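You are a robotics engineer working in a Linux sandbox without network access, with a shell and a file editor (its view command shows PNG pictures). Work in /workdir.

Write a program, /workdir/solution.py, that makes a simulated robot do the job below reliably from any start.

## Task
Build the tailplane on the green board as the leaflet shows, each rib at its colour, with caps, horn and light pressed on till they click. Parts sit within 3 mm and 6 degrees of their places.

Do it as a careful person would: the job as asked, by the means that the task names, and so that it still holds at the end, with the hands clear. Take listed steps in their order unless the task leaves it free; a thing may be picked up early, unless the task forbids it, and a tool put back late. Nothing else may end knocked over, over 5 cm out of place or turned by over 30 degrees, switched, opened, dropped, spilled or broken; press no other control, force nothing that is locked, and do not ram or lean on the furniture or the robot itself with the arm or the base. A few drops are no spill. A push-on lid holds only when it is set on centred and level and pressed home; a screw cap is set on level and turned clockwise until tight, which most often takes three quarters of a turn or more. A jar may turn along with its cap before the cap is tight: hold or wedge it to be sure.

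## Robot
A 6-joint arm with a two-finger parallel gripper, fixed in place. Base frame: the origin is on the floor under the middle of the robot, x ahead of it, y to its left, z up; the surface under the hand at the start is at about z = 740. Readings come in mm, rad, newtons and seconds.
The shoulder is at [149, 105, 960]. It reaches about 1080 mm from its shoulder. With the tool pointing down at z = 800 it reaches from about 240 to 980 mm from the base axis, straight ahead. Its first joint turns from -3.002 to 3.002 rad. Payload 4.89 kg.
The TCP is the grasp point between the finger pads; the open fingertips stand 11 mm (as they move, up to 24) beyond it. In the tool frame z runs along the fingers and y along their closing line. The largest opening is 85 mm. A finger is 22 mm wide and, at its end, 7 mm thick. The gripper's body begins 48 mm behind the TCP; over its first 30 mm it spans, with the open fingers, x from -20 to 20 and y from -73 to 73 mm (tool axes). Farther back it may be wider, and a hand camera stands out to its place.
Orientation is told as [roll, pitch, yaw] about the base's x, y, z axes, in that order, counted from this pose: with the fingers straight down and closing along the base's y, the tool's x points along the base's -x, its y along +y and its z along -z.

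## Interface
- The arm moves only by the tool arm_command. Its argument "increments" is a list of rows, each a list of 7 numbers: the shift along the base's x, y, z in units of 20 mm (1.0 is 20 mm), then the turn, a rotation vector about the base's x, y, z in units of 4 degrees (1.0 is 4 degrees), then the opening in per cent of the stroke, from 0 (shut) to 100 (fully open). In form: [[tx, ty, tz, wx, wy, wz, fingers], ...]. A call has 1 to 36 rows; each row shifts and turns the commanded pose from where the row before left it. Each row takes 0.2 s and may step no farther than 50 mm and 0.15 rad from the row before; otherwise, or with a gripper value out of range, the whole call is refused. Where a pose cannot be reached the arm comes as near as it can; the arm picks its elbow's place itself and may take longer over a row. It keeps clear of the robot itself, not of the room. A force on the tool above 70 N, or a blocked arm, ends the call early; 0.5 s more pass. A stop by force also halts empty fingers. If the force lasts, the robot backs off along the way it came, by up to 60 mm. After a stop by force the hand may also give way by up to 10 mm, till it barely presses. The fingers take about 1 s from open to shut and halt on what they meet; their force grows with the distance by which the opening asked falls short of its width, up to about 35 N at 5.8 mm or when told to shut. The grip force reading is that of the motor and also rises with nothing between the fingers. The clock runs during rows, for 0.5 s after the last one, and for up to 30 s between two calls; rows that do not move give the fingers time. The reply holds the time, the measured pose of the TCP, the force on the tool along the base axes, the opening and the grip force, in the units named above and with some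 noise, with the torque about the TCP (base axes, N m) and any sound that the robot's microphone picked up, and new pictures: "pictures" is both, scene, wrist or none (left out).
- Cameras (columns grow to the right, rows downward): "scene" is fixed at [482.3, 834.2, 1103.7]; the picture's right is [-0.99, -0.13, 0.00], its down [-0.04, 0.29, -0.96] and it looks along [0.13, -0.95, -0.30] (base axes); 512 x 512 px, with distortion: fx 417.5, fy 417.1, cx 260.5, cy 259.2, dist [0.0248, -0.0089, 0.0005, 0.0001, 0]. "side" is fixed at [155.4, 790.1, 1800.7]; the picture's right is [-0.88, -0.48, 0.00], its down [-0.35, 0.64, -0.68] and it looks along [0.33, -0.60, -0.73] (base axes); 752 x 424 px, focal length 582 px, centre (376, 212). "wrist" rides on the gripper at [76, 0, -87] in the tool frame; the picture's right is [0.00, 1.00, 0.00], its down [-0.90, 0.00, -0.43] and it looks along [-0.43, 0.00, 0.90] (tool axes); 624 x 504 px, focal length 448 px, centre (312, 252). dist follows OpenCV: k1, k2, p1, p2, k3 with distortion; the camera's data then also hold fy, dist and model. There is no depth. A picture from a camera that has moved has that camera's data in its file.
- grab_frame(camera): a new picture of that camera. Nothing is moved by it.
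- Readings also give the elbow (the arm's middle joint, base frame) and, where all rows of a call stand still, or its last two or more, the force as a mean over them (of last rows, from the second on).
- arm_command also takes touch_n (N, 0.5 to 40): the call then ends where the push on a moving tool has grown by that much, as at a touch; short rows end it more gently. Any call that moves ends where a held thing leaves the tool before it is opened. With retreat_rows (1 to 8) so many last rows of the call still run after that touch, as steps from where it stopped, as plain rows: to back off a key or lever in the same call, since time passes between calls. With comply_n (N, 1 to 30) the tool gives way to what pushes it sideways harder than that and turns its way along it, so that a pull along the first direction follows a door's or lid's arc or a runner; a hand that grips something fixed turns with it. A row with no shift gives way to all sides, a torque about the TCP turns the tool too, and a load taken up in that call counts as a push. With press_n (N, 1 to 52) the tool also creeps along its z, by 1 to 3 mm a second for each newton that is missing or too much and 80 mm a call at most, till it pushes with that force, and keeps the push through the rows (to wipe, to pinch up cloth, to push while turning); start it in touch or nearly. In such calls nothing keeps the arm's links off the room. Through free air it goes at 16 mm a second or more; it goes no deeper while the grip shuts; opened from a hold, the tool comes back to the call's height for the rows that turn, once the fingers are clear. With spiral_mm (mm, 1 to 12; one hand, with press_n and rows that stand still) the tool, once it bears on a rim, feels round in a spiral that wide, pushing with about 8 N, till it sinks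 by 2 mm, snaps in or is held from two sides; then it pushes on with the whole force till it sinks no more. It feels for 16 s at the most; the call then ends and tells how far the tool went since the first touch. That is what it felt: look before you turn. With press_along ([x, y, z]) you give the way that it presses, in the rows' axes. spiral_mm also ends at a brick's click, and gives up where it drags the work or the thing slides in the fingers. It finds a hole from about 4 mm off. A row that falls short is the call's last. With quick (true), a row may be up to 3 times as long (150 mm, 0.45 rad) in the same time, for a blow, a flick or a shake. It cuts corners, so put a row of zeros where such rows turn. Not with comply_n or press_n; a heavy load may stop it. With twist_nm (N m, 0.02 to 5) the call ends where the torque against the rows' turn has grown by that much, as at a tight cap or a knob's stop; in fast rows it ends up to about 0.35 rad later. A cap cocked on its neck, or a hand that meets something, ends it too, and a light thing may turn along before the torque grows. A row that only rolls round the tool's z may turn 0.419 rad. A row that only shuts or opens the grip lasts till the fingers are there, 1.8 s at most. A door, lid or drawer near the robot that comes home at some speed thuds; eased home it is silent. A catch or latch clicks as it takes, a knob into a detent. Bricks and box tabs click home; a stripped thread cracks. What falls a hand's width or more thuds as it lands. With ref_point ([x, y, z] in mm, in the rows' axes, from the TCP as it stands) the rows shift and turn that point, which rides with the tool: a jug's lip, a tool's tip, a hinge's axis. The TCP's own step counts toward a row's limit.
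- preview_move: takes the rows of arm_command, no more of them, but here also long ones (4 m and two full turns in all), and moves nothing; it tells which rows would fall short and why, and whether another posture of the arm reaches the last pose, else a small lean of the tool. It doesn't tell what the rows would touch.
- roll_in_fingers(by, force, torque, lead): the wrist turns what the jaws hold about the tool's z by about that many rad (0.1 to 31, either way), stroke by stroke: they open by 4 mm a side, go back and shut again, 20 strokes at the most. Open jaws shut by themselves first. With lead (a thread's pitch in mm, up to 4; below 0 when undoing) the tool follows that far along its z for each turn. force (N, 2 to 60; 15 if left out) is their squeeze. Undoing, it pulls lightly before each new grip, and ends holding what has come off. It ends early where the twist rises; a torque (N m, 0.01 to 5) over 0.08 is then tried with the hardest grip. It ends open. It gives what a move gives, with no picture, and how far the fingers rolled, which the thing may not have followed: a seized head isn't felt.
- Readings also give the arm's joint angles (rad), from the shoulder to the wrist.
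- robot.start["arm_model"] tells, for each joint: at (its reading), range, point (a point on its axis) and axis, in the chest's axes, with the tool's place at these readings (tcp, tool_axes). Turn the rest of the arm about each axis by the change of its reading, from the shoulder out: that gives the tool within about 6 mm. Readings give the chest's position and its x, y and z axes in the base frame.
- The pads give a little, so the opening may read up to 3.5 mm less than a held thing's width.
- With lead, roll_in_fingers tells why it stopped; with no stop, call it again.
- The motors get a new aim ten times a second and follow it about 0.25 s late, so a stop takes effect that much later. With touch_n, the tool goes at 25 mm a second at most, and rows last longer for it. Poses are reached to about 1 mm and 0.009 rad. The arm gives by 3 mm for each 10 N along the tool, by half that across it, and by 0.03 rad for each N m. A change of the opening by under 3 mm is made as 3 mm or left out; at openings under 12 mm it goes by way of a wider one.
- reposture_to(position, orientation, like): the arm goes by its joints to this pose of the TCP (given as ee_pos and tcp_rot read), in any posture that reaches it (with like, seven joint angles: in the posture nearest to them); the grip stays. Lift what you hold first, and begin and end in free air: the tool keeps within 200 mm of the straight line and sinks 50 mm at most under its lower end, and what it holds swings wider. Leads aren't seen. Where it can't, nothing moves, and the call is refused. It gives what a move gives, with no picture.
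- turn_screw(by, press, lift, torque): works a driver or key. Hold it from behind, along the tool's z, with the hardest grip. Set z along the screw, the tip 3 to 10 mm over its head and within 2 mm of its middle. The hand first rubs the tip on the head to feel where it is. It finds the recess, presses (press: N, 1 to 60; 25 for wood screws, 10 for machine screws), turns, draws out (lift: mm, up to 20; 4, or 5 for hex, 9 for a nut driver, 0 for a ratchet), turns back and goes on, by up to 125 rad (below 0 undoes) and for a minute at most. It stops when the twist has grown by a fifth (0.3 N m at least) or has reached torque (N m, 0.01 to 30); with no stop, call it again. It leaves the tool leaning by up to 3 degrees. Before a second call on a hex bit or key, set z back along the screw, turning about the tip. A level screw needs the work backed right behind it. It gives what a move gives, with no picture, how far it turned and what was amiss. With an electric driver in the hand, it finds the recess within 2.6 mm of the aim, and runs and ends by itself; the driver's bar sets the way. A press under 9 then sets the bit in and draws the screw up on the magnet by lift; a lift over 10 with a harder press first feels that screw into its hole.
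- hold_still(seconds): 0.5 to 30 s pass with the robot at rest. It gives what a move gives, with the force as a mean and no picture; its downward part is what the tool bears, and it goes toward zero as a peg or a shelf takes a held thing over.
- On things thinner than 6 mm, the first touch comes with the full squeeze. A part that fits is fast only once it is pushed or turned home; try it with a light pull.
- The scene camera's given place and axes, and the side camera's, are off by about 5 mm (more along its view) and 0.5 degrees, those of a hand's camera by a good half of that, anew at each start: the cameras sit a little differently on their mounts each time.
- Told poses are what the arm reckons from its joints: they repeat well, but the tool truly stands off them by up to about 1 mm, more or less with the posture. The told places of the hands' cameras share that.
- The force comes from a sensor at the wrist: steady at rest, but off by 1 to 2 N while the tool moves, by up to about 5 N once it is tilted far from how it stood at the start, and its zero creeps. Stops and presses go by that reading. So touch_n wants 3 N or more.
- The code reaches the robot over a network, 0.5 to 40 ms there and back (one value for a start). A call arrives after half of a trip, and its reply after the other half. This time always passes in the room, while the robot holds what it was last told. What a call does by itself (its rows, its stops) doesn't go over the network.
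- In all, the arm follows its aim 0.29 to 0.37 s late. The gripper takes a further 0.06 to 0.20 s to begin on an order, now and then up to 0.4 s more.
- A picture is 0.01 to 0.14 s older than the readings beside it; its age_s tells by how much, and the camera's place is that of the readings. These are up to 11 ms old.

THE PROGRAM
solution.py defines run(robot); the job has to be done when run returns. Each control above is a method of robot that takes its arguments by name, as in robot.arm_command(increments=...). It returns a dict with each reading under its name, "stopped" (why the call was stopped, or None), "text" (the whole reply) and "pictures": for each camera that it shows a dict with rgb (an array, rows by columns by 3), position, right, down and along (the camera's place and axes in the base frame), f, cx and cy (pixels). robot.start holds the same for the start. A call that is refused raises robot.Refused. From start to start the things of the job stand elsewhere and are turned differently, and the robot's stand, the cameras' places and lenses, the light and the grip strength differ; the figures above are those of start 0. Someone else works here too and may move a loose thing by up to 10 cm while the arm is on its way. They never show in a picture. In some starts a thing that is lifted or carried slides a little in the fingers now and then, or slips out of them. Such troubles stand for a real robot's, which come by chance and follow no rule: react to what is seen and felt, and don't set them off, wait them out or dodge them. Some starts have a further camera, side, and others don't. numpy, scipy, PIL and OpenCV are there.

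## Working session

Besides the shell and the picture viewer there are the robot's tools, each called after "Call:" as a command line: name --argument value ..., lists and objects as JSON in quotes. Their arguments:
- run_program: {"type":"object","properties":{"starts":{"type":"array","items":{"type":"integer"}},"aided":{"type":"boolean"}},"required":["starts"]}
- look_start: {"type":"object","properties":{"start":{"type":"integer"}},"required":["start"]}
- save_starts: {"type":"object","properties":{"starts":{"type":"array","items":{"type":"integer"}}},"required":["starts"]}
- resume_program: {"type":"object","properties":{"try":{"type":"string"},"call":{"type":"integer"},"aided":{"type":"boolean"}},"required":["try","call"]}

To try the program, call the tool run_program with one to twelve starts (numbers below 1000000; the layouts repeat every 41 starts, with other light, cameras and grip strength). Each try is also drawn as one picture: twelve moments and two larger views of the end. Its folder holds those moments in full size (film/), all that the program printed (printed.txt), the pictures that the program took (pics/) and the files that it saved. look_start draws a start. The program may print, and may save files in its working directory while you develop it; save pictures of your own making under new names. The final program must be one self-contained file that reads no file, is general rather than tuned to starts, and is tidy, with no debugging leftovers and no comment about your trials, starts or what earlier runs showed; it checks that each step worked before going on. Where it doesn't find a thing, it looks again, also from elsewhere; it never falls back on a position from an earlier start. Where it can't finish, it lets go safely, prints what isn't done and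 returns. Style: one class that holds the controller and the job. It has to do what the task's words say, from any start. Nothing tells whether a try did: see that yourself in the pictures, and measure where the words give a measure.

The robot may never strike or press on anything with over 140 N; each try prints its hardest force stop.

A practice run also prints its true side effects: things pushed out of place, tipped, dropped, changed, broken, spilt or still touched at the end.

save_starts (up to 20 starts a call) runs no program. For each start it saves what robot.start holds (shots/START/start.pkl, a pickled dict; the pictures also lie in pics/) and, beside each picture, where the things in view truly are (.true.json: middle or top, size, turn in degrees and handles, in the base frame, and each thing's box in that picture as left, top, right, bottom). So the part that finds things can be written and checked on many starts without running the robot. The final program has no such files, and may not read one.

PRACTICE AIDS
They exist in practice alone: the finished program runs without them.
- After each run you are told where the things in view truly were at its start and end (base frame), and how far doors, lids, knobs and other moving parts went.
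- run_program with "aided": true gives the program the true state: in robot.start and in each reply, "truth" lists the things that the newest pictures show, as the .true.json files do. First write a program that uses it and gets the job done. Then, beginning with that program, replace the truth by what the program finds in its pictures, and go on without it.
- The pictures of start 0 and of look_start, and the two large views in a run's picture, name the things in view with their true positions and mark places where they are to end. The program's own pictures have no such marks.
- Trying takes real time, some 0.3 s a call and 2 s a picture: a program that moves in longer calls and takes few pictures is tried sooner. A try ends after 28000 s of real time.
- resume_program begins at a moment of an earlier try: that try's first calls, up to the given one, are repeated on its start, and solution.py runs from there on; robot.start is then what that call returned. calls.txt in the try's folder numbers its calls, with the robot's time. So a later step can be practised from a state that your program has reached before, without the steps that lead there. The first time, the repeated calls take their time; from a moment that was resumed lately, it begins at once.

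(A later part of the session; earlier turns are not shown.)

```bash
cd /workdir; cat src/h_builder.py
```

```text
# ---------------------------------------------------------------- the job

SURFACE_Z = 740.0
CRUISE_Z = 80.0


class Trouble(Exception):
    """A step did not work out."""


class NoWay(Trouble):
    """The arm has no free way to a pose."""


class NoGrip(Trouble):
    """A part can't be gripped as it lies."""


class TailplaneBuilder:
    """Drives the arm and keeps track of the bench.  All poses in here are in the jig frame."""

    def __init__(self, robot):
        self.robot = robot
        self.jig = pose((0, 0, SURFACE_Z - BENCH_Z))
        self.clicked = False
        self.read(robot.start)
        self.aim, self.opening = self.tool, FULL_OPENING
        self.mount = inv(self.jig @ self.tool) @ View(robot.start["pictures"]["wrist"]).told
        self.mount_error, self.gains = np.eye(4), np.ones(3)
        self.board = Thing("board", board_shape(), np.eye(4))
        self.holders = Thing("holders", holders_shape(), np.eye(4))
        self.room = Thing("room", room_shape())
        self.leaflet = Thing("leaflet", leaflet_shape())
        self.parts = make_parts()
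        self.held = self.in_hand = None
        self.rng = np.random.default_rng(0)

    # ------------------------------------------------------------ moving

    def read(self, reply):
        self.reply = reply
        measured = pose(reply["ee_pos"], rot=Rotation.from_euler("xyz", reply["tcp_rot"]).as_matrix() @ DOWN)
        self.tool = inv(self.jig) @ measured
        self.force = self.jig[:3, :3].T @ reply["force"]
        self.clicked |= bool(re.search(r"heard:.*(snap|click)", reply["text"]))

    @property
    def shoulder(self):
        arm = self.robot.start
        return inv(self.jig) @ pose(np.add(arm["chest position"], arm["arm_model"]["point"][0]))

    def follow(self, path, step=40.0, **guards):
        """Moves the aim through some poses; returns why the arm stopped on the way, or None."""
        poses = [self.aim]
        for goal in path:
            start = poses[-1]
            change = difference(start, goal)
            count = int(max(np.linalg.norm(change[:3]) / step, np.linalg.norm(change[3:]) / 7.5)) + 1
            poses += [moved(start, change * (i + 1) / count) for i in range(count)]
        for first in range(0, len(poses) - 1, 36):
            chunk = poses[first:first + 37]
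            changes = [difference(self.jig @ a, self.jig @ b) for a, b in zip(chunk, chunk[1:])]
            rows = [[*c[:3] / 20, *c[3:] / 4, self.opening / FULL_OPENING * 100] for c in changes]
            try:
                self.read(self.robot.arm_command(increments=np.array(rows).tolist(), **guards))
            except self.robot.Refused as refusal:
                raise Trouble(f"a move was refused ({refusal})") from refusal
            stopped = self.reply["stopped"] or ("out of reach" if "out of reach" in self.reply["text"] else None)
            self.aim = chunk[-1]
            if stopped:
                self.aim = nearest_on(chunk, self.tool) if "row's line" in stopped else self.tool
            if self.held is not None and (self.reply["width"] < 1.5 or "left the tool" in (stopped or "")):
                part, self.held = self.held, None
                row = np.argmin([np.linalg.norm((t - self.tool)[:3, 3]) for t in chunk])
                part.lose(chunk[max(row - 2, 0)] @ self.in_hand)
                raise Trouble(f"the {part.name} slipped out of the fingers")
            if stopped:
                return stopped
        return None

    def settle(self, goal, reach=0.0):
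        """Goes to a pose in free air and trims the aim till points that far off are near their places."""
        for _ in range(3):
            if self.follow([goal, goal]):
                raise Trouble("the hand met something")
            error = difference(goal, self.tool)
            if np.abs(error[:3]).max() < 0.65 and np.abs(error[3:]).max() < max(0.3, np.degrees(0.6 / (reach + 35))):
                return
            self.aim = moved(self.aim, error * np.where(np.abs(error) > [1.2] * 3 + [0.6] * 3, 1, 0.6))
        self.aim = goal

    def obstacles(self, *without):
        things = [self.board, self.holders, self.room, self.leaflet, *self.parts]
        return np.vstack([apply(t.pose, t.shape.skin) for t in things
                          if t.pose is not None and t is not self.held and t not in without])

    def is_free(self, tool, points):
        """Whether arm, hand and what it holds keep well away from some points in this pose."""
        posture = Posture(tool, self.shoulder)
        if not posture.reachable or arm_gap(posture, points) < 0 or hand_gap(tool, self.opening, points) < 8:
            return False
        if self.held is None:
            return True
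        local, shape = apply(inv(tool @ self.in_hand), points), self.held.shape
        return not np.any(np.all((local > shape.low - 10) & (local < shape.high + 10), axis=1))

    @property
    def cruise(self):
        """A height at which the hand passes over all the parts."""
        return max([CRUISE_Z] + [apply(part.pose, part.shape.corners)[:, 2].max() + 16
                                 for part in self.parts if part.pose is not None and part is not self.held])

    def raised(self, tool, height=None):
        """The pose lifted till neither the hand nor what it holds reaches below a height."""
        height = self.cruise if height is None else height
        corners = hand_corners(min(self.opening, 11))
        if self.held is not None:
            corners = np.vstack([corners, apply(self.in_hand, self.held.shape.corners)])
        return shifted(tool, Z * max(0, height - apply(tool, corners)[:, 2].min()))

    def skimming(self, path):
        """A path with the held part no higher than it takes to pass over what is near, so that it can't fall far."""
        points, tops = self.obstacles()[::3], []
        own = np.vstack([hand_corners(self.reply["width"]), apply(self.in_hand, self.held.shape.points[::4])])
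        for tool in path:
            outline = apply(tool, own)
            outline = outline[outline[:, 2] < outline[:, 2].min() + 50, :2]
            near = KDTree(outline).query(points[:, :2], distance_upper_bound=35)[0] < 35
            tops.append(points[near, 2].max(initial=BENCH_Z))
        heights = np.minimum(maximum_filter1d(tops, 3) + 15 + 0.02 * self.held.shape.length, self.cruise)
        low = [self.raised(shifted(tool, -500 * Z), height) for tool, height in zip(path, heights)]
        low[0] = shifted(low[0], Z * max(0, (self.aim - low[0])[2, 3]))
        return low[:1] * 2 + low[:-1] + path[-1:]

    def route(self, goal):
        """A way up, across and down that keeps clear of the tall things."""
        points, cruise = self.obstacles(), self.cruise
        points = points[points[:, 2] > CRUISE_Z - 20]
        ends = np.array([self.raised(t) for t in (self.aim, goal)])

        def drawn_in(tool, by):
            return shifted(tool, -by * unit(out_to(self.shoulder, tool[:3, 3])))

        def is_free(tool):
            return np.linalg.norm((ends - tool)[:, :3, 3], axis=1).min() < 25 or self.is_free(tool, points)

        for higher, nearer in ((0, 0), (0, 60), (60, 0), (60, 60), (0, 140), (140, 60), (140, 140), (260, 140)):
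            ways = [self.raised(drawn_in(t, nearer), cruise + higher) for t in ends]
            stops = [ends[0], *ways, ends[1]] if higher or nearer else ends
            path = [ends[0]] + [t for a, b in zip(stops, stops[1:]) for t in sweep(a, b, self.shoulder)]
            if all(map(is_free, path)):
                low = path if higher or self.held is None else self.skimming(path)
                return (low if low is path or all(map(is_free, low[3:])) else path) + [goal]
        raise NoWay("there is no free way")

    def travel(self, goal):
        stopped = self.follow(self.route(goal) + [goal])
        if stopped:
            raise NoWay(f"the arm was stopped on its way ({stopped})")
        self.aim = self.tool

    def rise(self):
        self.follow([self.raised(self.aim)] * 2, step=25)

    def set_opening(self, opening):
        self.opening = np.clip(opening, 0, FULL_OPENING)
        self.follow([self.aim])

    # ------------------------------------------------------------ seeing

    def take_view(self):
        view = View(self.robot.grab_frame(camera="wrist")["pictures"]["wrist"])
        view.camera = inv(self.jig) @ view.told @ self.mount_error
        view.balance(self.gains)
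        fingers = finger_shape(round(2 * self.reply["width"]) / 2)
        hand = Canvas(view).draw(fingers, inv(self.mount @ self.mount_error), HAND).owner == HAND
        view.hand = cv2.dilate(np.uint8(hand), np.ones((5, 5))) > 0
        return view

    def look_at(self, target, distance, swing=0.0, tilt=0.0):
        """A list with a view of a point from about that distance, or none if there is no room.

        The tool is swung about the vertical and tilted outward by about the given angles.
        """
        points = self.obstacles()
        outward = heading(out_to(self.shoulder, target))
        self.opening = FULL_OPENING
        for farther, tilted, swung in itertools.product((0, 70, 150), (0, 12, -12, 24), (0, 30, -30, 60)):
            rot = turn(Z, outward + swing + swung) @ turn(Y, -tilt - tilted) @ DOWN
            tool = pose(target - rot @ apply(self.mount, Z * (distance + farther)), rot=rot)
            if self.is_free(tool, points) and self.raised(tool)[2, 3] < tool[2, 3] + 1:
                with contextlib.suppress(Trouble):
                    self.travel(tool)
                    return [self.take_view()]
        return []

    def look_round(self, target, distance):
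        """Views of a spot from three sides and from above."""
        return [view for swing, tilt in ((-120, 5), (0, 10), (0, -22), (120, 5))
                for view in self.look_at(target, distance, swing, tilt)]

    def survey(self):
        """Views of the whole bench."""
        spots = [(x, -130) for x in (-370, -120, 130, 370)] + [(540, -20)]
        spots += [(x, 130) for x in (390, 130, -130, -370)]
        return [view for x, y in spots for view in self.look_at(np.array([x, y, BENCH_Z]), 400, tilt=-12)]

    def scenes(self, views, *without):
        """The views, each with a depth picture of all that is known to stand on the bench."""
        things = [t for t in (self.board, self.holders, self.leaflet, *self.parts)
                  if t.pose is not None and t is not self.held and t not in without]
        scenes = [(view, Canvas(view)) for view in views]
        for (view, canvas), (owner, thing) in itertools.product(scenes, enumerate(things)):
            canvas.draw(thing.shape, inv(view.camera) @ thing.pose, owner)
        return scenes

    def move_jig(self, by, views=()):
        """Moves the jig frame, while the arm and the given views stay where they are."""
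        self.jig = self.jig @ by
        self.tool, self.aim = inv(by) @ self.tool, inv(by) @ self.aim
        for view in views:
            view.camera = inv(self.jig) @ view.told @ self.mount_error

    def find_board(self):
        """Puts the jig frame roughly on the green board."""
        views = [View(picture) for picture in self.robot.start["pictures"].values()]
        for view in views:
            view.balance(grey_gains(view.rgb.reshape(-1, 3)))
        self.move_jig(np.eye(4), views)
        axis, outward = self.shoulder[:3, 3] * (1, 1, 0), unit(out_to(self.shoulder, self.tool[:3, 3]))
        guess, _ = spot_board(views, axis)
        targets = [guess[:3, 3]] + [axis + 720 * turn(Z, side) @ outward for side in (0, -35, 35, -70, 70)]
        for target in targets:
            self.follow([self.raised(self.aim, 310)])
            views = self.look_at(target, 490)
            found, share = spot_board(views, axis)
            if share > 0.2 and np.linalg.norm(found[:3, 3] - target) > 60:
                views += self.look_at(found[:3, 3], 490)
                found, share = spot_board(views, axis)
            if share > 0.5:
                self.move_jig(found, views)
                self.gains = grey_gains(np.vstack([bench_colours(view) for view in views]))
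                match = align(self.board.shape, [(v, Canvas(v)) for v in views],
                              lambda x, view: inv(view.camera) @ twist(x), (10, 10, 2, 0.1, 0.1, 3),
                              {0: 15, 1: 15, 5: 4})
                self.move_jig(twist(match.x * (1, 1, 1, 0, 0, 1)), views)
                self.room.pose = np.eye(4)
                return views
        raise Trouble("the green board is nowhere to be seen")

    def calibrate(self, views):
        """Fits the jig frame and the wrist camera's mounting to views of the board."""
        sigma = (3, 3, 2, 0.01, 0.01, 1, 3, 3, 3, 0.4, 0.4, 0.4)
        for view in views:
            view.balance(self.gains)
        scenes = []
        for view in views:
            seen = align(self.board.shape, [(view, Canvas(view))], lambda x, v: inv(v.camera) @ twist(x),
                         (4, 4, 2, 0.3, 0.3, 1), {0: 9, 1: 9, 5: 1.5})
            scenes.append((view, inv(view.camera) @ twist(seen.x)))
        marks = self.board.shape.points[::40]

        def place(x, view):
            return inv(view.camera @ twist(x[6:])) @ twist(x[:6])

        def misses(x):
            errors = [(v.pixels(apply(place(x, v), marks)) - v.pixels(apply(seen, marks))).ravel()
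                      for v, seen in scenes]
            return np.r_[np.concatenate(errors) / 5, x / sigma]

        start = least_squares(misses, np.zeros(12), loss="soft_l1", f_scale=0.5).x
        match = align(self.board.shape, [(v, Canvas(v)) for v in views], place, sigma, start=start, rounds=5)
        self.mount_error = self.mount_error @ twist(match.x[6:])
        self.move_jig(twist(match.x[:6] * (1, 1, 1, 0, 0, 1)), views)
        return match

    def locate(self, part, views, window=(BENCH_X, BENCH_Y), anyhow=False):
        """Looks for a part in its holders, upright on the bench, lying, and if need be in any pose."""
        if not views:
            return 0.0
        scenes = self.scenes(views, part)
        others = [other for other in self.parts if other is not part and other.pose is not None]
        homes = [h for h in part.homes if all(np.linalg.norm((h - other.pose)[:3, 3]) > 8 for other in others)]
        homes += [] if part.pose is None else [part.pose]
        best = max((sight(part.shape, home, scenes, level(3, 1.5)) for home in homes),
                   key=lambda s: s.merit, default=Sighting(None))
        for rests, lead in ((part.rests[:1], 1.15), (part.rests[1:], 1.15 if anyhow else 1.4)):
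            if best.merit < (0.7 if anyhow else 0.5):
                found = search(part, rests, scenes, window, others)
                best = found if found.merit > lead * best.merit else best
        if anyhow and best.merit < 0.7:
            found = steadied(part, hunt(part.shape, scenes, self.obstacles(part), window, self.rng), scenes)
            best = found if found.merit > 1.1 * best.merit else best
< truncated lines 294-465 >
...         if part.shape.distance(before, part.pose) < 3:
                break
        grasp = part.pose @ plan.hold
        ready, deepest = stand_off(grasp), grasp @ pose(Z * plan.grip.sink)
        self.follow([shifted(ready, Z * (self.aim - ready)[2, 3]), shifted(ready, 40 * Z)])
        self.settle(shifted(ready, 40 * Z))
        if self.follow([ready, deepest, deepest], step=5, touch_n=7) and self.tool[2, 3] > grasp[2, 3] + 1.5:
            part.lose(part.pose)
            raise Trouble(f"the fingers met something beside the {part.name}")
        error = untwist(inv(self.tool) @ grasp)
        self.set_opening(0.0)
        least, most = (0, plan.grip.width + 4) if plan.goal is None else plan.grip.width + np.array([-4.5, 2.5])
        if not max(least, 1.5) < self.reply["width"] < most:
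            self.set_opening(plan.opening)
            self.follow([ready])
            part.lose(part.pose)
            raise Trouble(f"the fingers missed the {part.name}")
        self.held, self.in_hand = part, twist(error * (1, 0, 1, 0, 1, 0)) @ inv(plan.hold)
        self.follow([shifted(self.aim, 14 * Z)], step=7)
        return plan

    def lower(self, goal, drop):
        """Lowers the held part till it is drop above its goal; returns by how much it falls short.

        Where a chamfer pushes the part aside, the hand gives way.
        """
        tool = goal @ inv(self.in_hand)
        above = shifted(tool, Z * (self.held.entry + 5))
        self.follow([shifted(above, Z * (self.aim - above)[2, 3]), above])
        self.settle(above, np.linalg.norm(apply(self.in_hand, self.held.shape.corners), axis=1).max())
        idle, depth, pushed = self.force, tool[2, 3] + drop, False
        for attempt in range(14):
            push = self.force - idle
            if attempt == 0 or (pushed and np.linalg.norm(push) < 2.5):
                self.follow([shifted(self.aim, Z * (depth - (0 if drop else 1.5) - self.aim[2, 3]))] * 2,
                            step=3.5, touch_n=9)
                pushed = False
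            else:
                aside = np.clip(push[:2] / 5, -1.2, 1.2) * (np.abs(push[:2]) > 1.5)
                if push[2] > 14 and not aside.any():
                    break
                self.follow([shifted(self.aim, np.r_[aside, -2.0 * (push[2] < 14)])] * 2)
                pushed = True
            if self.tool[2, 3] - depth < 1.3:
                break
        return self.tool[2, 3] - depth

    def feel_in(self):
        """Feels round for the way in with a part that has come down on a rim; returns how far it sank."""
        height = self.tool[2, 3]
        self.follow([shifted(self.tool, 0.5 * Z)] * 2)
        self.follow([self.aim] * 3, press_n=10, press_along=[0, 0, -1], spiral_mm=4.5)
        self.aim = self.tool
        return height - self.tool[2, 3]

    def push(self, forces):
        """Pushes straight down with growing forces till something clicks."""
        for force in forces:
            if not self.clicked:
                self.follow([self.aim] * 7, press_n=force, press_along=[0, 0, -1])
                self.aim = shifted(self.tool, -Z * force / 2.6)
        self.follow([shifted(self.tool, Z)])
        self.aim = self.tool

    def let_go(self, opening, place):
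        self.held.pose, self.held = place, None
        self.set_opening(opening)
        self.follow([stand_off(self.aim)] + [self.raised(stand_off(self.aim))] * 2, step=25)

    def put(self, plan):
        """Carries the held part to the goal of its plan, sets it in and lets go."""
        part = self.held
        self.clicked = False
        most = harmless_drop(part, plan.goal, plan.seating)
        excess = plan.grip.sink + 2 * (most > 0 or not plan.seating)
        site = Site(part.shape, plan.goal, self.obstacles(), self.shoulder, RELEASE_MARGINS, most, excess)
        for attempt in range(3):
            hover = shifted(plan.goal, Y * 14 * (part.shape.length > 250))
            self.travel(self.raised(hover @ inv(self.in_hand)))
            view = self.take_view()
            self.gauge(view)
            off_centre = apply(self.in_hand, plan.hold[:3, 3])[1]
            tool = plan.goal @ inv(self.in_hand) @ pose(Y * off_centre)
            (cost,), (opening,), (drop,) = site.stances(tool[None], plan.grip.width)
            if cost == np.inf or not site.admits(tool):
                raise Trouble(f"the {part.name} sits badly in the fingers")
            goal = self.offset_seen(part.carrier or self.board, view) @ plan.goal if plan.seating else plan.goal
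            short, halfway = self.lower(goal, drop), (part.entry + part.catch - drop) / 2
            if plan.seating and short > halfway and (attempt or part.carrier):
                short -= self.feel_in()
            if short < (halfway if part.carrier else 1.8 + 2 * attempt) or self.clicked or not plan.seating:
                break
        else:
            raise Trouble(f"the {part.name} does not go in")
        pressed = plan.seating and part.carrier is not None
        if pressed and not drop:
            self.push([22])
            self.centre_carrier()
        self.let_go(opening + self.reply["width"] - plan.grip.width, plan.goal)
        if pressed and not self.clicked:
            self.tamp(part, (25, 38, 51))
        if pressed and not self.clicked:
            raise Trouble(f"the {part.name} has not clicked")
        if plan.seating and part.shape.length > 250 and abs(plan.hold[0, 3]) > 50:
            self.bed_down(part, plan.hold)
        part.placed = plan.seating

    def centre_carrier(self):
        """Draws what the held part is pressed on to along the spars, to the middle of its play."""
        off = (self.tool @ self.in_hand - self.held.seat)[0, 3]
        if abs(off) > 0.7:
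            self.follow([shifted(self.aim, -X * np.clip(off, -2, 2))] * 2)

    def bed_down(self, part, hold):
        """Feels whether a long part that was held near one end has gone in at the other as well."""
        proud = self.tamp(part, [10])
        if proud > 2.3:
            end = pose(X * np.copysign(part.shape.length / 2, hold[0, 3]))
            part.pose = part.pose @ end @ pose(rot=turn(Y, np.degrees(proud / end[0, 3]))) @ inv(end)
            raise Trouble(f"the {part.name} has caught at one end")

    def tamp(self, part, forces):
        """Presses a part down with the shut fingers; returns how far it then stands proud of its pose."""
        crown = apply(part.pose, part.crown)
        tools = np.array([pose(crown + Z * fingertip(0), rot=turn(Z, yaw) @ DOWN) for yaw in range(0, 360, 30)])
        site = Site(part.shape, part.pose, self.obstacles(part), self.shoulder, RELEASE_MARGINS)
        room = np.minimum(site.others.spare(tools, 0.0)[:, 3], 6)
        tool = tools[np.argmin(posture_costs(tools, 0.0, self.shoulder) - room)]
        self.opening = 0.0
        self.travel(shifted(tool, 25 * Z))
        self.settle(shifted(tool, 14 * Z))
        self.follow([shifted(tool, -4 * Z)] * 2, step=3, touch_n=5)
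        self.push(forces)
        proud = (self.tool - tool)[2, 3] - 1
        self.rise()
        return proud

    def stand_up(self, part, wall):
        """Pushes a flat part against a wall with one fingertip and rolls it upright there."""
        thickness, height = np.ptp(part.shape.corners, axis=0)[1:]
        tool, away = roll_start(part, part.pose, wall, self.shoulder), wall.foot[:3, 1]
        start = shifted(tool, away * (wall.gap + 4))
        part.lose(part.pose)
        self.opening = FULL_OPENING
        self.travel(shifted(start, 35 * Z))
        self.settle(shifted(start, 20 * Z))
        if self.follow([start, start], step=5, touch_n=7) and self.tool[2, 3] > start[2, 3] + 2:
            raise Trouble(f"the fingers met something beside the {part.name}")
        self.follow([shifted(tool, -4 * away)] * 2, step=3, touch_n=7)
        radius, corner = height - ROLL_PRELOAD - ROLL_GAP, shifted(self.tool, -away * height - Z * ROLL_GAP)
        arc = [shifted(corner, away * (radius * np.cos(a) + (thickness - ROLL_GAP) * np.sin(a))
                       + Z * (radius * np.sin(a) + ROLL_GAP * np.cos(a))) for a in np.radians(np.linspace(0, 87, 22))]
        self.follow(arc[:1] + arc + arc[-1:] + [shifted(arc[-1], 8 * Z)], step=3)
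        self.rise()

    def roll_over(self):
        """Turns the held bar on to its next side."""
        part, opening = self.held, self.reply["width"] + 11
        for place in tipping_places(part, self.in_hand, opening, self.obstacles(), self.shoulder)[:8]:
            with contextlib.suppress(NoWay):
                self.travel(self.raised(place @ inv(self.in_hand), 35))
                self.gauge(self.take_view())
                tool = place @ inv(self.in_hand)
                self.settle(shifted(tool, 12 * Z))
                self.follow([tool, tool], step=4, touch_n=4)
                self.let_go(opening, place)
                return part.lose(place)
        raise Trouble(f"there is no room to roll the {part.name} over")

    def shove(self, part):
        """Pushes a part a little way into the open with the shut fingers, or drags it by its top."""
        plan = plan_shove(part, self.obstacles(part), self.shoulder, self.rng)
        if plan is None:
            raise Trouble(f"the {part.name} is out of reach")
        tool, stroke = plan
        part.lose(shifted(part.pose, stroke / 2))
        self.opening = 0.0
        self.travel(shifted(tool, 45 * Z))
        self.settle(shifted(tool, 40 * Z))
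        if self.follow([tool, tool], step=5, touch_n=4):
            self.follow([self.aim] * 4 + [shifted(self.aim, stroke)] * 2, step=4, press_n=7, press_along=[0, 0, -1])
            self.aim = shifted(self.tool, -2.5 * Z)
        else:
            self.follow([shifted(tool, stroke)] * 2, step=5, touch_n=14)
        self.follow([shifted(self.tool, 2 * Z - 3 * unit(stroke))])
        self.rise()

    def set_aside(self):
        """Puts the held part down on the bare bench, tilted so that it settles well, or else where it came from."""
        part, width = self.held, self.reply["width"]
        self.rise()
        place = self.tool @ self.in_hand
        places = [pose(rot=turn(X, tilt) @ turn(Z, -heading(place[:, 0]))) @ place for tilt in (0, -20, 20, -42, 42)]
        place = min(places[:1] + [p for p in places if lean(p @ inv(self.in_hand)) < 50], key=part.falls_to)
        place = shifted(place, Z * (BENCH_Z - apply(place, part.shape.corners)[:, 2].min()))
        tools = np.reshape(self.stages(part, [place]), (-1, 4, 4)) @ inv(self.in_hand)
        costs = (posture_costs(tools, width, self.shoulder, 30) + 0.6 * np.arange(len(tools))
                 + 0.02 * np.linalg.norm((tools - self.tool)[:, :3, 3], axis=1))
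        roomy = [tool for tool in tools[np.argsort(costs)[:np.isfinite(costs).sum()]]
                 if hand_gap(self.raised(tool, BENCH_Z + 4), min(width + 14, FULL_OPENING), self.obstacles()) > 3]
        for tool in roomy + [part.pose @ inv(self.in_hand)]:
            with contextlib.suppress(NoWay):
                self.travel(self.raised(shifted(tool, 25 * Z), 20))
                break
        self.follow([shifted(self.aim, -Z * (self.aim[2, 3] - BENCH_Z))], step=4, touch_n=4)
        self.let_go(width + 14, self.tool @ self.in_hand)
        part.lose(part.pose)

    # ------------------------------------------------------------ the job

    def prepare(self):
        """Finds the board, the leaflet's stand and the parts."""
        views = self.find_board()
        for x, distance, swing, tilt in ((0, 330, 0, -25), (-60, 260, 75, 0), (60, 260, -75, 0), (0, 250, 0, 15)):
            views += self.look_at(x * X, distance, swing, tilt)
        self.calibrate(views)
        views += self.survey()
        leaflet = spot_leaflet(self.leaflet.shape, self.scenes(views))
        if leaflet.support < 0.25:
            views += [view for x in (-250, 0, 250) for view in self.look_at(np.array([x, 150, BENCH_Z]), 480, tilt=-12)]
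            leaflet = spot_leaflet(self.leaflet.shape, self.scenes(views))
        self.leaflet.pose = leaflet.pose
        for part in sorted(self.parts, key=lambda part: part.name == "root block"):
            self.locate(part, views)

    def carry(self, part):
        """Brings a part to its seat or, failing that, to where it is easier to get at."""
        lost = part.pose is None
        if lost:
            self.find_again(part)
        try:
            plan = self.take(part)
        except NoGrip:
            return self.shove(part) if lost else part.lose(part.pose)
        if plan.goal is None:
            return self.set_aside()
        if part.trestles and self.reply["width"] > plan.grip.width + 0.45:
            return self.roll_over()
        try:
            self.put(plan)
        finally:
            if self.held is not None or not plan.seating:
                part.spent_holds += (plan.hold,)
        if plan.wall:
            self.stand_up(part, plan.wall)

    def attempt(self, action, *things):
        """Tries something and tells whether it went well; if not, the hand is emptied and lifted."""
        try:
            action(*things)
            return True
        except Trouble as trouble:
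            print(f"Trouble: {trouble}.")
        self.clear_hand()
        return False

    def clear_hand(self):
        with contextlib.suppress(Trouble):
            if self.held is not None:
                self.set_aside()
        self.rise()

    def mount_part(self, part):
        """Carries a part till it is in its seat or has given trouble too often.

        One that only the survey has seen, and not upright, is first looked for again.
        """
        if part.last_at is None and part.pose is not None and part.pose[2, 2] < 0.9:
            part.lose(part.pose)
        troubles = 0
        for _ in range(14):
            if part.placed or troubles > 5:
                return
            troubles += not self.attempt(self.carry, part)

    def build(self):
        self.prepare()
        for step in sorted({part.step for part in self.parts}):
            due = [part for part in self.parts if part.step <= step]
            for tolerance in (3.0, 4.0, 5.0):
                for part in due:
                    self.mount_part(part)
                self.check(due, step, tolerance)
                if all(part.placed for part in due):
                    break
            else:
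                raise Trouble(f"step {step} of the leaflet could not be finished")

    def run(self):
        try:
            self.build()
        except Trouble as trouble:
            print(f"Stopped: {trouble}.")
        finally:
            missing = [part.name for part in self.parts if not part.placed]
            print(f"Not in place: {', '.join(missing)}." if missing else "The tailplane is built.")
            self.clear_hand()
            self.follow([self.raised(self.aim, 200)])


def run(robot):
    TailplaneBuilder(robot).run()
```

```bash
cd /workdir; sed -n 290,470p src/h_builder.py
```

```text
                best = found if found.merit > lead * best.merit else best
        if anyhow and best.merit < 0.7:
            found = steadied(part, hunt(part.shape, scenes, self.obstacles(part), window, self.rng), scenes)
            best = found if found.merit > 1.1 * best.merit else best
        part.pose = part.righted(best.pose) if best.merit > 0.33 else None
        return best.merit

    def find_again(self, part):
        """Looks for a part round where it was last, then all over the bench, and at last closely."""
        def around(spot, reach):
            return [np.clip((at - reach, at + reach), *limits) for at, limits in zip(spot, (BENCH_X, BENCH_Y))]

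        views, merit, length = [], 0.0, part.shape.length
        if part.last_at is not None:
            views = self.look_round(part.last_at * (1, 1, 0), 310 + 0.3 * length)
            self.review(views, part.last_at)
            for reach in (40, 130) if length < 60 else (130,):
                if merit < 0.5:
                    merit = self.locate(part, views, around(part.last_at, reach + 0.5 * length), True)
        if merit < 0.5:
            merit = self.locate(part, views + self.survey(), anyhow=True)
        if part.pose is not None and (merit < 0.6 or length < 60):
            spot = apply(part.pose, part.shape.middle)
            merit = self.locate(part, self.look_round(spot, 170 + 0.5 * length), around(spot, 30 + 0.5 * length), True)
        if part.pose is None or (merit < 0.45 and length < 60):
            part.pose = None
            raise Trouble(f"the {part.name} is nowhere to be seen")

    def review(self, views, spot):
        """Refits the loose parts near a spot, and looks for those that have gone."""
        for part in self.parts:
            if part.placed or part.pose is None or np.linalg.norm(
                    (apply(part.pose, part.shape.points) - spot)[:, :2], axis=1).min() > 110:
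                continue
            seen = sight(part.shape, part.pose, self.scenes(views, part), level(4, 2))
            if seen.merit > 0.3:
                part.pose = seen.pose
            else:
                part.lose(part.pose)
                self.locate(part, views)

    def confirm(self, part, view):
        """Refits a loose part in a close view, and gives it up for lost if it is not there."""
        seen = sight(part.shape, part.pose, self.scenes([view], part), level(4, 0 if len(part.turns) > 2 else 3))
        if seen.merit < 0.27:
            part.lose(part.pose)
            raise Trouble(f"the {part.name} is not where it was")
        part.pose = seen.pose

    def gauge(self, view):
        """Fits the pose of the held part between the fingers, where it may have sunk or swung."""
        shape, scenes = self.held.shape, self.scenes([view])
        pads = pose(Z * (fingertip(self.reply["width"]) - 7))
        camera, local = inv(view.camera) @ self.tool @ pads, inv(pads) @ self.in_hand
        down = -self.tool[2, :3] * (1, 0, 1)
        trials = [(0.04, 0, (0.8, 0.5, 0.5, 0.5, 0.3, 0.8), {0: 1.5, 1: 1, 5: 1.5})]
        trials += [(0.0, sunk, (0.8 + 3 * abs(down[0]), 0.4, 3, 0.7, 3, 0.7), {0: 1.5, 2: 2.5, 4: 4})
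                   for sunk in (1.5, 5)]
        trials += [(-0.04, 1.5, (2, 0.7, 3, 1, 3, 1), {0: 3, 1: 1, 2: 4, 4: 4, 5: 1.5}),
                   (-0.2, 4, (6, 0.5, 6, 1, 10, 1), {0: 12, 2: 10, 4: 20})]
        best = None
        for favour, sunk, sigma, ranges in trials:
            match = align(shape, scenes, lambda x, _: camera @ twist(x) @ local, sigma, ranges,
                          np.r_[sunk * down, 0, 0, 0], rounds=4)
            doubt = max(0, -1.5 - match.x[:3] @ down) + 2 * max(0, match.spread[0] - 1)
            if best is None or match.support + favour - 0.1 * doubt > best[0]:
                best = match.support + favour - 0.1 * doubt, match
        self.in_hand = pads @ twist(best[1].x) @ local
        return best[1]

    def offset_seen(self, thing, view):
        """How far a thing seems to lie off its pose in a view with the held part."""
        scenes = self.scenes([view], thing)
        scenes[0][1].draw(self.held.shape, inv(view.camera) @ self.tool @ self.in_hand, HAND)
        seen = sight(thing.shape, thing.pose, scenes, (), sigma=(1, 1, 0.2, 0.05, 0.05, 0.3))
        return seen.pose @ inv(thing.pose) if seen.support > 0.4 else np.eye(4)

    def misfit(self, part, views, limit, trust=0.0):
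        """Measures a part that should be in its seat; returns how far it is off, a degree counting 0.5 mm.

        It is taken to lie flush unless a pose that stands proud fits better by more than trust.
        """
        scenes = self.scenes(views, part)
        seat = min((part.target @ pose(yaw=yaw) for yaw in part.turns), key=lambda s: part.shape.distance(s, part.pose))
        flush = sight(part.shape, seat, scenes, level(1.5, 1), (1, 1, 0.4, 1.5, 0.3, 1.5))
        ranges = 3, 0, 4, 0, 800 / (part.shape.length + 40)
        proud = max((sight(part.shape, shifted(seat, Z * up), scenes, ranges, (3, 3, 4, 3, 3, 3)) for up in (3, 9)),
                    key=lambda s: s.merit)
        seen = proud if proud.merit > flush.merit + trust else flush
        if seen.merit < 0.25:
            return np.inf
        ends = [part.shape.middle + side * X * np.ptp(part.shape.corners[:, 0]) / 2 for side in (-1, 1)]
        off = max(*np.linalg.norm(apply(seen.pose, ends) - apply(seat, ends), axis=1),
                  0.5 * np.linalg.norm(difference(seat, seen.pose)[3:]))
        part.pose = seat if off < 1.5 else flush.pose if off < limit else seen.pose
        return off

    def check(self, parts, step, tolerance):
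        """Looks whether some parts are in their seats, closely where in doubt, and presses home what stands proud.

        The parts of earlier steps are half hidden, so they are measured less well and given more leeway.
        """
        views = [view for x, swing in ((-70, 75), (0, 0), (70, -75))
                 for view in self.look_at(np.array([x, -10, 20]), 290, swing, 5)]
        for part in parts:
            limit = tolerance if part.step == step else 6.5
            if not part.placed or part.carrier or self.misfit(part, views, limit, 0.06) < limit - 0.5:
                continue
            for pressed in (False, True):
                closer = self.look_round(apply(part.seat, part.shape.middle), 170 + 0.3 * part.shape.length)
                off = self.misfit(part, closer, limit)
                if pressed or not limit < off < 12:
                    break
                self.attempt(self.tamp, part, [10])
            part.placed = off < limit
            if off == np.inf:
                part.lose(part.seat)

    # ------------------------------------------------------------ planning

    def stages(self, part, rests):
        """Poses on the bare bench, within easy reach, where a part may be put down; the roomiest first."""
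        cell, low = 4.0, np.array([BENCH_X[0], BENCH_Y[0]])
        bare = np.ones((int(np.ptp(BENCH_X) / cell), int(np.ptp(BENCH_Y) / cell)), np.uint8)
        last = np.array(bare.shape) - 1
        bare[tuple(np.clip((self.obstacles(part)[:, :2] - low) // cell, 0, last).astype(int).T)] = 0
        room = np.pad(cv2.distanceTransform(bare, cv2.DIST_L2, 5)[9:-9, 9:-9], 9) * cell
        spots = np.argwhere(bare[::3, ::3]) * 3
        off_reach = np.abs(np.hypot(*(low + spots * cell - self.shoulder[:2, 3]).T) - 600)
        spots, off_reach = spots[off_reach < 200], off_reach[off_reach < 200]
        stages = []
        for rest, yaw in itertools.product(rests, (0, 90, 180, 270)):
            rest = pose(yaw=yaw) @ rest
            rest = shifted(rest, -apply(rest, part.shape.middle) * (1, 1, 0))
            outline = np.unique(apply(rest, part.shape.points)[:, :2] // (2 * cell), axis=0).astype(int) * 2 + 1
            least = room[tuple(np.clip(spots[:, None] + outline, 0, last).T)].min(0)
            worth = (least > 12) * np.minimum(least, 120) * (1 - off_reach / 400)
            for _ in range(3):
                if worth.any():
                    spot = spots[worth.argmax()]
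                    stages.append((worth.max(), shifted(rest, np.r_[low + spot * cell, 0])))
                    worth[np.linalg.norm(spots - spot, axis=1) * cell < 200] = 0
        return [stage for _, stage in sorted(stages, key=lambda stage: -stage[0])]

    def next_carry(self, part):
        """The plan that takes a part to its seat, or to where it can be gripped better."""
        points = self.obstacles(part)
        plan = plan_carry(part, part.pose, part.target, points, self.shoulder, True)
        if plan.cost < 20:
            return plan
        aloft = shifted(part.pose, 150 * Z - 200 * unit(out_to(self.shoulder, part.pose[:3, 3])))
        if plan_carry(part, part.pose, aloft, points, self.shoulder, False).grip:
            plans = [plan_chain(part, self.stages(part, part.rests), points, self.shoulder)]
            if not plans[0].grip:
                plans += [plan_to_wall(part, wall, side, points, self.shoulder)
                          for wall in part.walls for side in (0, 180)]
            plan = min(plans, key=lambda plan: plan.cost)
        if not plan.grip and not overreach(apply(part.pose, part.shape.middle), self.shoulder):
            plan = plan_pinch(part, points, self.shoulder, self.rng)
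        if not plan.grip:
            raise NoGrip(f"there is no way to grip the {part.name}")
        return plan

    # ------------------------------------------------------------ handling

    def take(self, part):
        """Looks closely at a part, grips it and lifts it; returns the plan that it follows."""
        for _ in range(3):
            plan, before = self.next_carry(part), part.pose
            grasp = part.pose @ plan.hold
            self.opening = plan.opening
            above = self.raised(shifted(grasp, 50 * Z))
            behind = self.raised(grasp @ pose(-Z * min((above - grasp)[2, 3] / -grasp[2, 2], 150)))
            self.travel(behind if self.is_free(behind, self.obstacles()) else above)
            self.confirm(part, self.take_view())
            if part.shape.distance(before, part.pose) < 3:
                break
        grasp = part.pose @ plan.hold
        ready, deepest = stand_off(grasp), grasp @ pose(Z * plan.grip.sink)
        self.follow([shifted(ready, Z * (self.aim - ready)[2, 3]), shifted(ready, 40 * Z)])
        self.settle(shifted(ready, 40 * Z))
```

```bash
cd /workdir; cat dev/rp.py dev/t19.py dev/res.py dev/stop4.py dev/dbg.py dev/od.sh; cat /tmp/n.py; ls runs | tail -30
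```

```text
"""replay helper: a builder at call n of a run"""
from lib import *
import json,re,os
class Fake:
    def __init__(s,start): s.start=start
    def grab_frame(s,camera): return {'pictures':{'wrist':s.pic}}
def picture(run,n):
    calls=[int(l.split()[0]) for l in open(run+'/calls.txt') if 'grab_frame' in l]
    n=sorted(int(os.path.basename(f).split('_')[0]) for f in glob.glob(run+'/pics/*_wrist.png'))[calls.index(n)-len(calls)]
    j=json.load(open(f'{run}/pics/{n:03d}_wrist.json')); j=j.get('camera',j) if isinstance(j.get('camera'),dict) else j
    j['rgb']=cv2.imread(f'{run}/pics/{n:03d}_wrist.png')[...,::-1].copy(); return j
def at(tag,n,width=None):
    run=sorted(glob.glob(f'/workdir/runs/{tag}*'),key=len)[0]; s=int(run.split('start')[-1])
    f=f'{run}/start.pkl' if os.path.exists(f'{run}/start.pkl') else f'/workdir/shots/{s}/start.pkl'
    b=TailplaneBuilder(Fake(pickle.load(open(f,'rb')))); b.run=run
    st=pickle.load(open(max((int(f.split('state')[-1][:-4]),f) for f in glob.glob(run+'/state*.pkl') if int(f.split('state')[-1][:-4])<=n)[1],'rb'))
    b.jig,b.gains,b.mount,b.mount_error,b.leaflet.pose=st['jig'],st['gains'],st['mount'],st['err'],st['leaflet']; b.room.pose=np.eye(4)
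    for p,(q,ok) in zip(b.parts,st['parts']): p.pose,p.placed=q,ok
    b.P={p.name:p for p in b.parts}
    return b
def shot(b,n,width=None):
    b.robot.pic=picture(b.run,n)
    if width is None: width=[w for k,w in pickle.load(open(b.run+'/widths.pkl','rb')).items() if k<=n and w is not None][-1]
    b.reply={'width':width}; v=b.take_view(); b.tool=b.aim=inv(b.jig)@v.told@inv(b.mount); return v
from rp import *
import sys,re
def desc(b,p,pl):
    if pl.goal is None: return '[%.0f PINCH w%.0f/%.0f tip%s lean %.0f side %.0f]'%(pl.cost,pl.grip.width,pl.opening,apply(pl.hold,Z*fingertip(pl.grip.width)).round().astype(int).tolist(),lean(p.pose@pl.hold),np.degrees(np.arcsin((p.pose@pl.hold)[2,1])))
    tip=apply(pl.hold,Z*fingertip(pl.grip.width))
    return '[%.0f ax%d w%.0f/%.0f tip%s lean %.0f>%.0f%s -> %s]'%(pl.cost,pl.grip.axis,pl.grip.width,pl.opening,tip.round().astype(int).tolist(),lean(p.pose@pl.hold),lean(pl.goal@pl.hold),' skew' if not np.allclose(pl.hold,pl.hold) else '','SEAT' if pl.seating else 'up%s at%s'%(pl.goal[2,:3].round().astype(int).tolist(),apply(pl.goal,p.shape.middle)[:2].round().astype(int).tolist()))
def chain(b,p):
    out=[]; t0=time.time(); keep=p.pose
    for k in range(6):
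        try: pl=b.next_carry(p)
        except Trouble as e: out.append('NO WAY'); break
        out.append(desc(b,p,pl))
        if pl.seating or pl.wall or pl.goal is None: break
        p.pose=pl.goal
    p.pose=keep
    return '\n        '.join(out)+' %.0fs'%(time.time()-t0)
if __name__=='__main__':
    b=at('016_start4',60)
    b=at('016_start4',38); start=[p.pose for p in b.parts]
    for p in b.parts:
        if re.search(sys.argv[1],p.name):
            for r in p.rests[1:]:
                q=pose(yaw=30)@r; p.pose=shifted(q,(np.array([230,-195,0]) if p.step>2 else np.array([0,90,12]))-apply(q,p.shape.middle)*(1,1,0))
                if p.step==2: p.pose=shifted(r,np.array([0,90,12])-apply(r,p.shape.middle)*(1,1,0))
                elif p.step<7: p.pose=shifted(q,np.array([0,-190,0])-apply(q,p.shape.middle)*(1,1,0))
                print(p.name,'up',r[2,:3].round(1),'\n       ',chain(b,p),flush=True)
        p.pose=p.seat; p.placed=True
"""res.py tag call ...: writes dev/st.py, which lets a resumed program start from the builder's state"""
import sys,glob,pickle,base64,numpy as np
sts=[]
for tag,n in zip(sys.argv[1::2],map(int,sys.argv[2::2])):
    run=glob.glob(f'/workdir/runs/{tag}*')[0]; start=pickle.load(open(run+'/start.pkl','rb'))
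    f=max((int(f.split('state')[-1][:-4]),f) for f in glob.glob(run+'/state*.pkl') if int(f.split('state')[-1][:-4])<=n)[1]; print(f)
    st=pickle.load(open(f,'rb')); st['arm']={k:start[k] for k in('arm_model','chest position')}; st['n']=n
    st['t']=[float(l.split()[1]) for l in open(run+'/calls.txt') if l.split()[0]==str(n)][0]; sts.append(st)
open('/workdir/dev/st.py','w').write('''
import base64 as _b64
_STS=_pickle.loads(_b64.b64decode(%r))
_init0=TailplaneBuilder.__init__
def _init1(b,robot):
    _ST=min(_STS,key=lambda s:abs(s['t']-robot.start['time'])); _n[0]=_ST['n']
    robot.start=dict(robot.start,**_ST['arm']); robot.start['pictures']=robot.grab_frame(camera='wrist')['pictures']; _pickle.dump(robot.start,open('start.pkl','wb'))
    _init0(b,robot); b.jig,b.gains,b.mount,b.mount_error,b.leaflet.pose=(_ST[k] for k in('jig','gains','mount','err','leaflet')); b.room.pose=np.eye(4)
    for p,(q,ok) in zip(b.parts,_ST['parts']): p.pose,p.placed=q,ok
    b.read(robot.start); b.aim=b.tool; b.opening=85.0; b.P={p.name:p for p in b.parts}
TailplaneBuilder.__init__=_init1
TailplaneBuilder.prepare=lambda b:None
''' % base64.b64encode(pickle.dumps(sts)))

_mp=TailplaneBuilder.mount_part
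def _build(b):
    for name in _NAMES:
        b.mount_part(b.P[name])
    b.check([b.P[n] for n in _NAMES], b.P[_NAMES[-1]].step, 3.0)
TailplaneBuilder.build=_build


# ======================= development logging =======================
import time as _time, pickle as _pickle, traceback as _tb
np.set_printoptions(precision=1,suppress=True,linewidth=220)
_log=open('log.txt','w'); _n=[0]; _tiles=[]; _last=[None]; _fits=[]
def LOG(*a): print(*a,file=_log,flush=True)
class _Robot:
    def __init__(s,r): s.r=r; s.start=r.start; s.Refused=r.Refused
    def __getattr__(s,k):
        f=getattr(s.r,k)
        def g(**kw):
            out=f(**kw); _n[0]+=1; _widths[_n[0]]=out.get('width')
            extra=[l for l in out['text'].split('\n') if not l.startswith(('time','ee_pos','tcp_rot','force','mean force','ft_torque','width','grasp_force','joint','elbow','chest','wrist','stopped in row')) and l.strip()]
            if k=='grab_frame': return out
            if out['stopped'] or extra or 'press_n' in kw or (_inlower[0] and ('touch_n' in kw or _inlower[0]>1)):
                if _inlower[0]: _inlower[0]=2
                b=_B[0]; R=b.jig[:3,:3].T; t=apply(inv(b.jig),out['ee_pos'])
                LOG('      #%d'%_n[0],{q:v for q,v in kw.items() if q not in('increments','press_along')},'tcp',t,'F',R@out['force'],'T',np.round(100*R@out['ft_torque']),'w',out['width'],(out['stopped'] or '').replace('the force on the tool changed by as much as was asked','touch').replace('; the commanded pose now lies on the row\'s line, as far along as the tool got','')[:150],' | '.join(extra)[:260])
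            return out
        return g
_gauges=[]; _inlower=[0]; _B=[None]; _widths={}
_align=align
def align(*a,**k):
    _last[0]=m=_align(*a,**k); _fits.append(m); del _fits[:-8]; return m
def _tile(label,m=None):
    m=m or _last[0]
    for o in m.outlines[:1]:
        im=np.clip(255*(o.view.rgb[...,::-1]/255.)**0.77,0,255).astype(np.uint8)
        a=np.maximum(o.pixels.min(0)-30,0).astype(int); b=(o.pixels.max(0)+30).astype(int); im=im[a[1]:b[1],a[0]:b[0]]
        z=min(3,420/max(im.shape[:2])); im=cv2.resize(im,None,fx=z,fy=z,interpolation=cv2.INTER_CUBIC)
        for p in o.pixels: cv2.circle(im,tuple(np.round(((p-a+0.5)*z-0.5)*16).astype(int).tolist()),10,(255,0,255),-1,cv2.LINE_AA,4)
        im=np.pad(im,((16,0),(0,max(0,150-im.shape[1])),(0,0))); cv2.putText(im,'%d %s'%(_n[0],label),(1,12),0,0.42,(255,255,255),1,cv2.LINE_AA)
        import os; os.makedirs('fits',exist_ok=True); cv2.imwrite('fits/%03d_%s.jpg'%(_n[0],label.replace(' ','_')),im,[1,92])
def _wrap(name,after,before=None):
    f=getattr(TailplaneBuilder,name,None)
    if f is None: return
    def g(self,*a,**k):
        ctx=before(self,*a,**k) if before else None; t0=_time.process_time()
        try: r=f(self,*a,**k)
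        except Trouble as e:
            _inlower[0]=0
            LOG('   !! #%d %s: %s'%(_n[0],name,e),[w for w in _widths.values() if w is not None][-3:] if 'missed' in str(e) else '')
            if name in('confirm','gauge') and _last[0]: _tile('FAIL '+name); LOG('      support %.2f colour %.2f'%(_last[0].support,colour_share(_last[0].outlines)))
            raise
        after(self,r,ctx,_time.process_time()-t0,*a,**k); return r
    setattr(TailplaneBuilder,name,g)
def _state(b):
    _pickle.dump(dict(jig=b.jig,gains=b.gains,mount=b.mount,err=b.mount_error,leaflet=b.leaflet.pose,parts=[(p.pose,p.placed) for p in b.parts]),open('state%03d.pkl'%_n[0],'wb'))
def _q(): return 'sup %.2f col %.2f'%(_last[0].support,colour_share(_last[0].outlines))
def _plan(b,p,c,t,part,*a):
    if p.goal is None: return LOG('   plan cost PINCH %.1f w %.0f open %.0f tip'%(p.cost,p.grip.width,p.opening),apply(p.hold,Z*fingertip(p.grip.width)).round(),'lean %.0f'%lean(part.pose@p.hold),'%.1fs'%t)
    LOG('   plan cost %.1f w %.0f open %.0f tip'%(p.cost,p.grip.width,p.opening),apply(p.hold,Z*fingertip(p.grip.width)),'lean %.0f %.0f'%(lean(part.pose@p.hold),lean(p.goal@p.hold)),'skew' if not np.allclose(p.hold,p.hold) else '','goal',untwist(p.goal),'%.1fs'%t)
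_wrap('next_carry',_plan)
_wrap('calibrate',lambda b,r,c,t,v:LOG('calibrated',untwist(b.jig),untwist(b.mount_error),'%.2f'%r.support))
_wrap('locate',lambda b,r,c,t,p,*a,**k:LOG('   #%d locate %-17s %.2f'%(_n[0],p.name,r),*([] if p.pose is None else [apply(p.pose,p.shape.middle).round(),'up',p.pose[2,:3].round(2).tolist(),'yaw %.0f'%heading(p.pose[:,0])]),'%.0fs'%t))
for _k in('stand_up','shove'): _wrap(_k,lambda *a:_inlower.__setitem__(0,0),lambda b,p,*a,_k=_k:(LOG('   #%d %s'%(_n[0],_k),p.name),_state(b),_inlower.__setitem__(0,2)))
_wrap('roll_over',lambda b,*a:(_inlower.__setitem__(0,0),LOG('   #%d rolled over; stand_up'%_n[0])),lambda b:_inlower.__setitem__(0,2))
_wrap('confirm',lambda b,r,c,t,p,*a:(LOG('   #%d confirm'%_n[0],_q(),difference(c,p.pose)),_tile('confirm '+p.name)),lambda b,p,*a:p.pose)
_wrap('gauge',lambda b,r,c,t,*a:(LOG('   #%d gauge'%_n[0],'sup %.2f col %.2f'%(r.support,colour_share(r.outlines)),r.x,'+-',r.spread,'w',b.reply['width'],'%.1fs'%t),_tile('gauge '+b.held.name,r),_gauges.append((_n[0],b.held.name,c,r.support)),_pickle.dump(_gauges,open('gauges.pkl','wb'))),lambda b,v:b.in_hand)
_wrap('offset_seen',lambda b,r,c,t,th,v:(LOG('   offset',th.name,_q(),difference(th.pose,r@th.pose)),th is b.board or _tile('offset '+th.name)))
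def _insp(b,r,c,t,p,v,*a):
    s=min((p.seat@pose(yaw=y) for y in p.turns),key=lambda s:p.shape.distance(s,p.pose))
    if r>1.5 or p.step==max(q.step for q in b.parts if q.placed or q is p):
        LOG('   #%d misfit %-16s %.1f'%(_n[0],p.name,r),difference(s,p.pose),len(v),'!!' if r>2.5 else '')
_wrap('misfit',_insp)
_wrap('check',lambda b,r,c,t,*a:(LOG('   check %.0fs'%t),_state(b)))
_wrap('find_again',lambda *a:None,lambda b,p:(LOG('   find_again',p.name,p.last_at),_state(b)))
_wrap('follow',lambda *a,**k:None); _wrap('put',lambda *a,**k:None); _wrap('set_aside',lambda *a,**k:LOG('   set aside'))
_wrap('lower',lambda b,r,c,t,g,d,*a:(LOG('   lower drop %.0f short'%d,np.round(r,1),'off',difference(g,b.tool@b.in_hand)),_inlower.__setitem__(0,0)),lambda *a:_inlower.__setitem__(0,1))
_wrap('take',lambda b,r,c,t,p:LOG('   #%d took w %.1f'%(_n[0],b.reply['width'])),lambda b,p:(LOG('== %s (after #%d, t=%.0f)'%(p.name,_n[0],b.reply['time'])),_state(b)))
for _k in('push','tamp'): _wrap(_k,lambda b,r,c,t,*a,_k=_k,**k:LOG('   #%d %s'%(_n[0],_k),a[-1],'clicked',b.clicked,r and round(r,1)))
_wrap('feel_in',lambda b,r,c,t:LOG('   !! #%d spiral sank %.1f'%(_n[0],r)))
_sl=spot_leaflet
def spot_leaflet(*a):
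    s=_sl(*a); LOG('leaflet %.2f'%s.support,None if s.pose is None else untwist(s.pose)); return s
_run=run
def run(robot):
    _pickle.dump(robot.start,open('start.pkl','wb')); r=_Robot(robot); _init=TailplaneBuilder.__init__
    def init(self,*a): _B[0]=self; _init(self,*a)
    TailplaneBuilder.__init__=init
    try: _run(r)
    except Exception: LOG(_tb.format_exc()); raise
    finally: LOG('end #%d cpu %.0f'%(_n[0],_time.process_time())); _state(_B[0]); _pickle.dump(_widths,open('widths.pkl','wb'))
#!/bin/bash
# od.sh tag: the odd lines of each try
for d in /workdir/runs/$1*; do echo "## $(basename $d)"; grep -E "^   !!|shove|stand_up|aside|gauge sup 0.[0-2]|of reach|Error|end #|misfit .* (inf|[5-9]\.[0-9]|[1-9][0-9]\.[0-9]) \[" $d/log.txt | grep -v -E " (put|follow|confirm|next_carry): the .* (slipped|is not|sits|has not|does not)|next_carry:" | sed 's/  */ /g' | cut -c1-110; done
_NAMES=['root block']
026_start16
026_start17
026_start22
026_start27
026_start8
027_start16
028_start16
029_start17
029_start23
029_start24
029_start25
029_start27
029_start8
030_start24
031_start19
031_start26
031_start41
031_start42
031_start43
031_start44
032_start42
033_start42
034_start24
035_start45
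035_start46
035_start47
035_start48
035_start49
035_start50
036_start49
```

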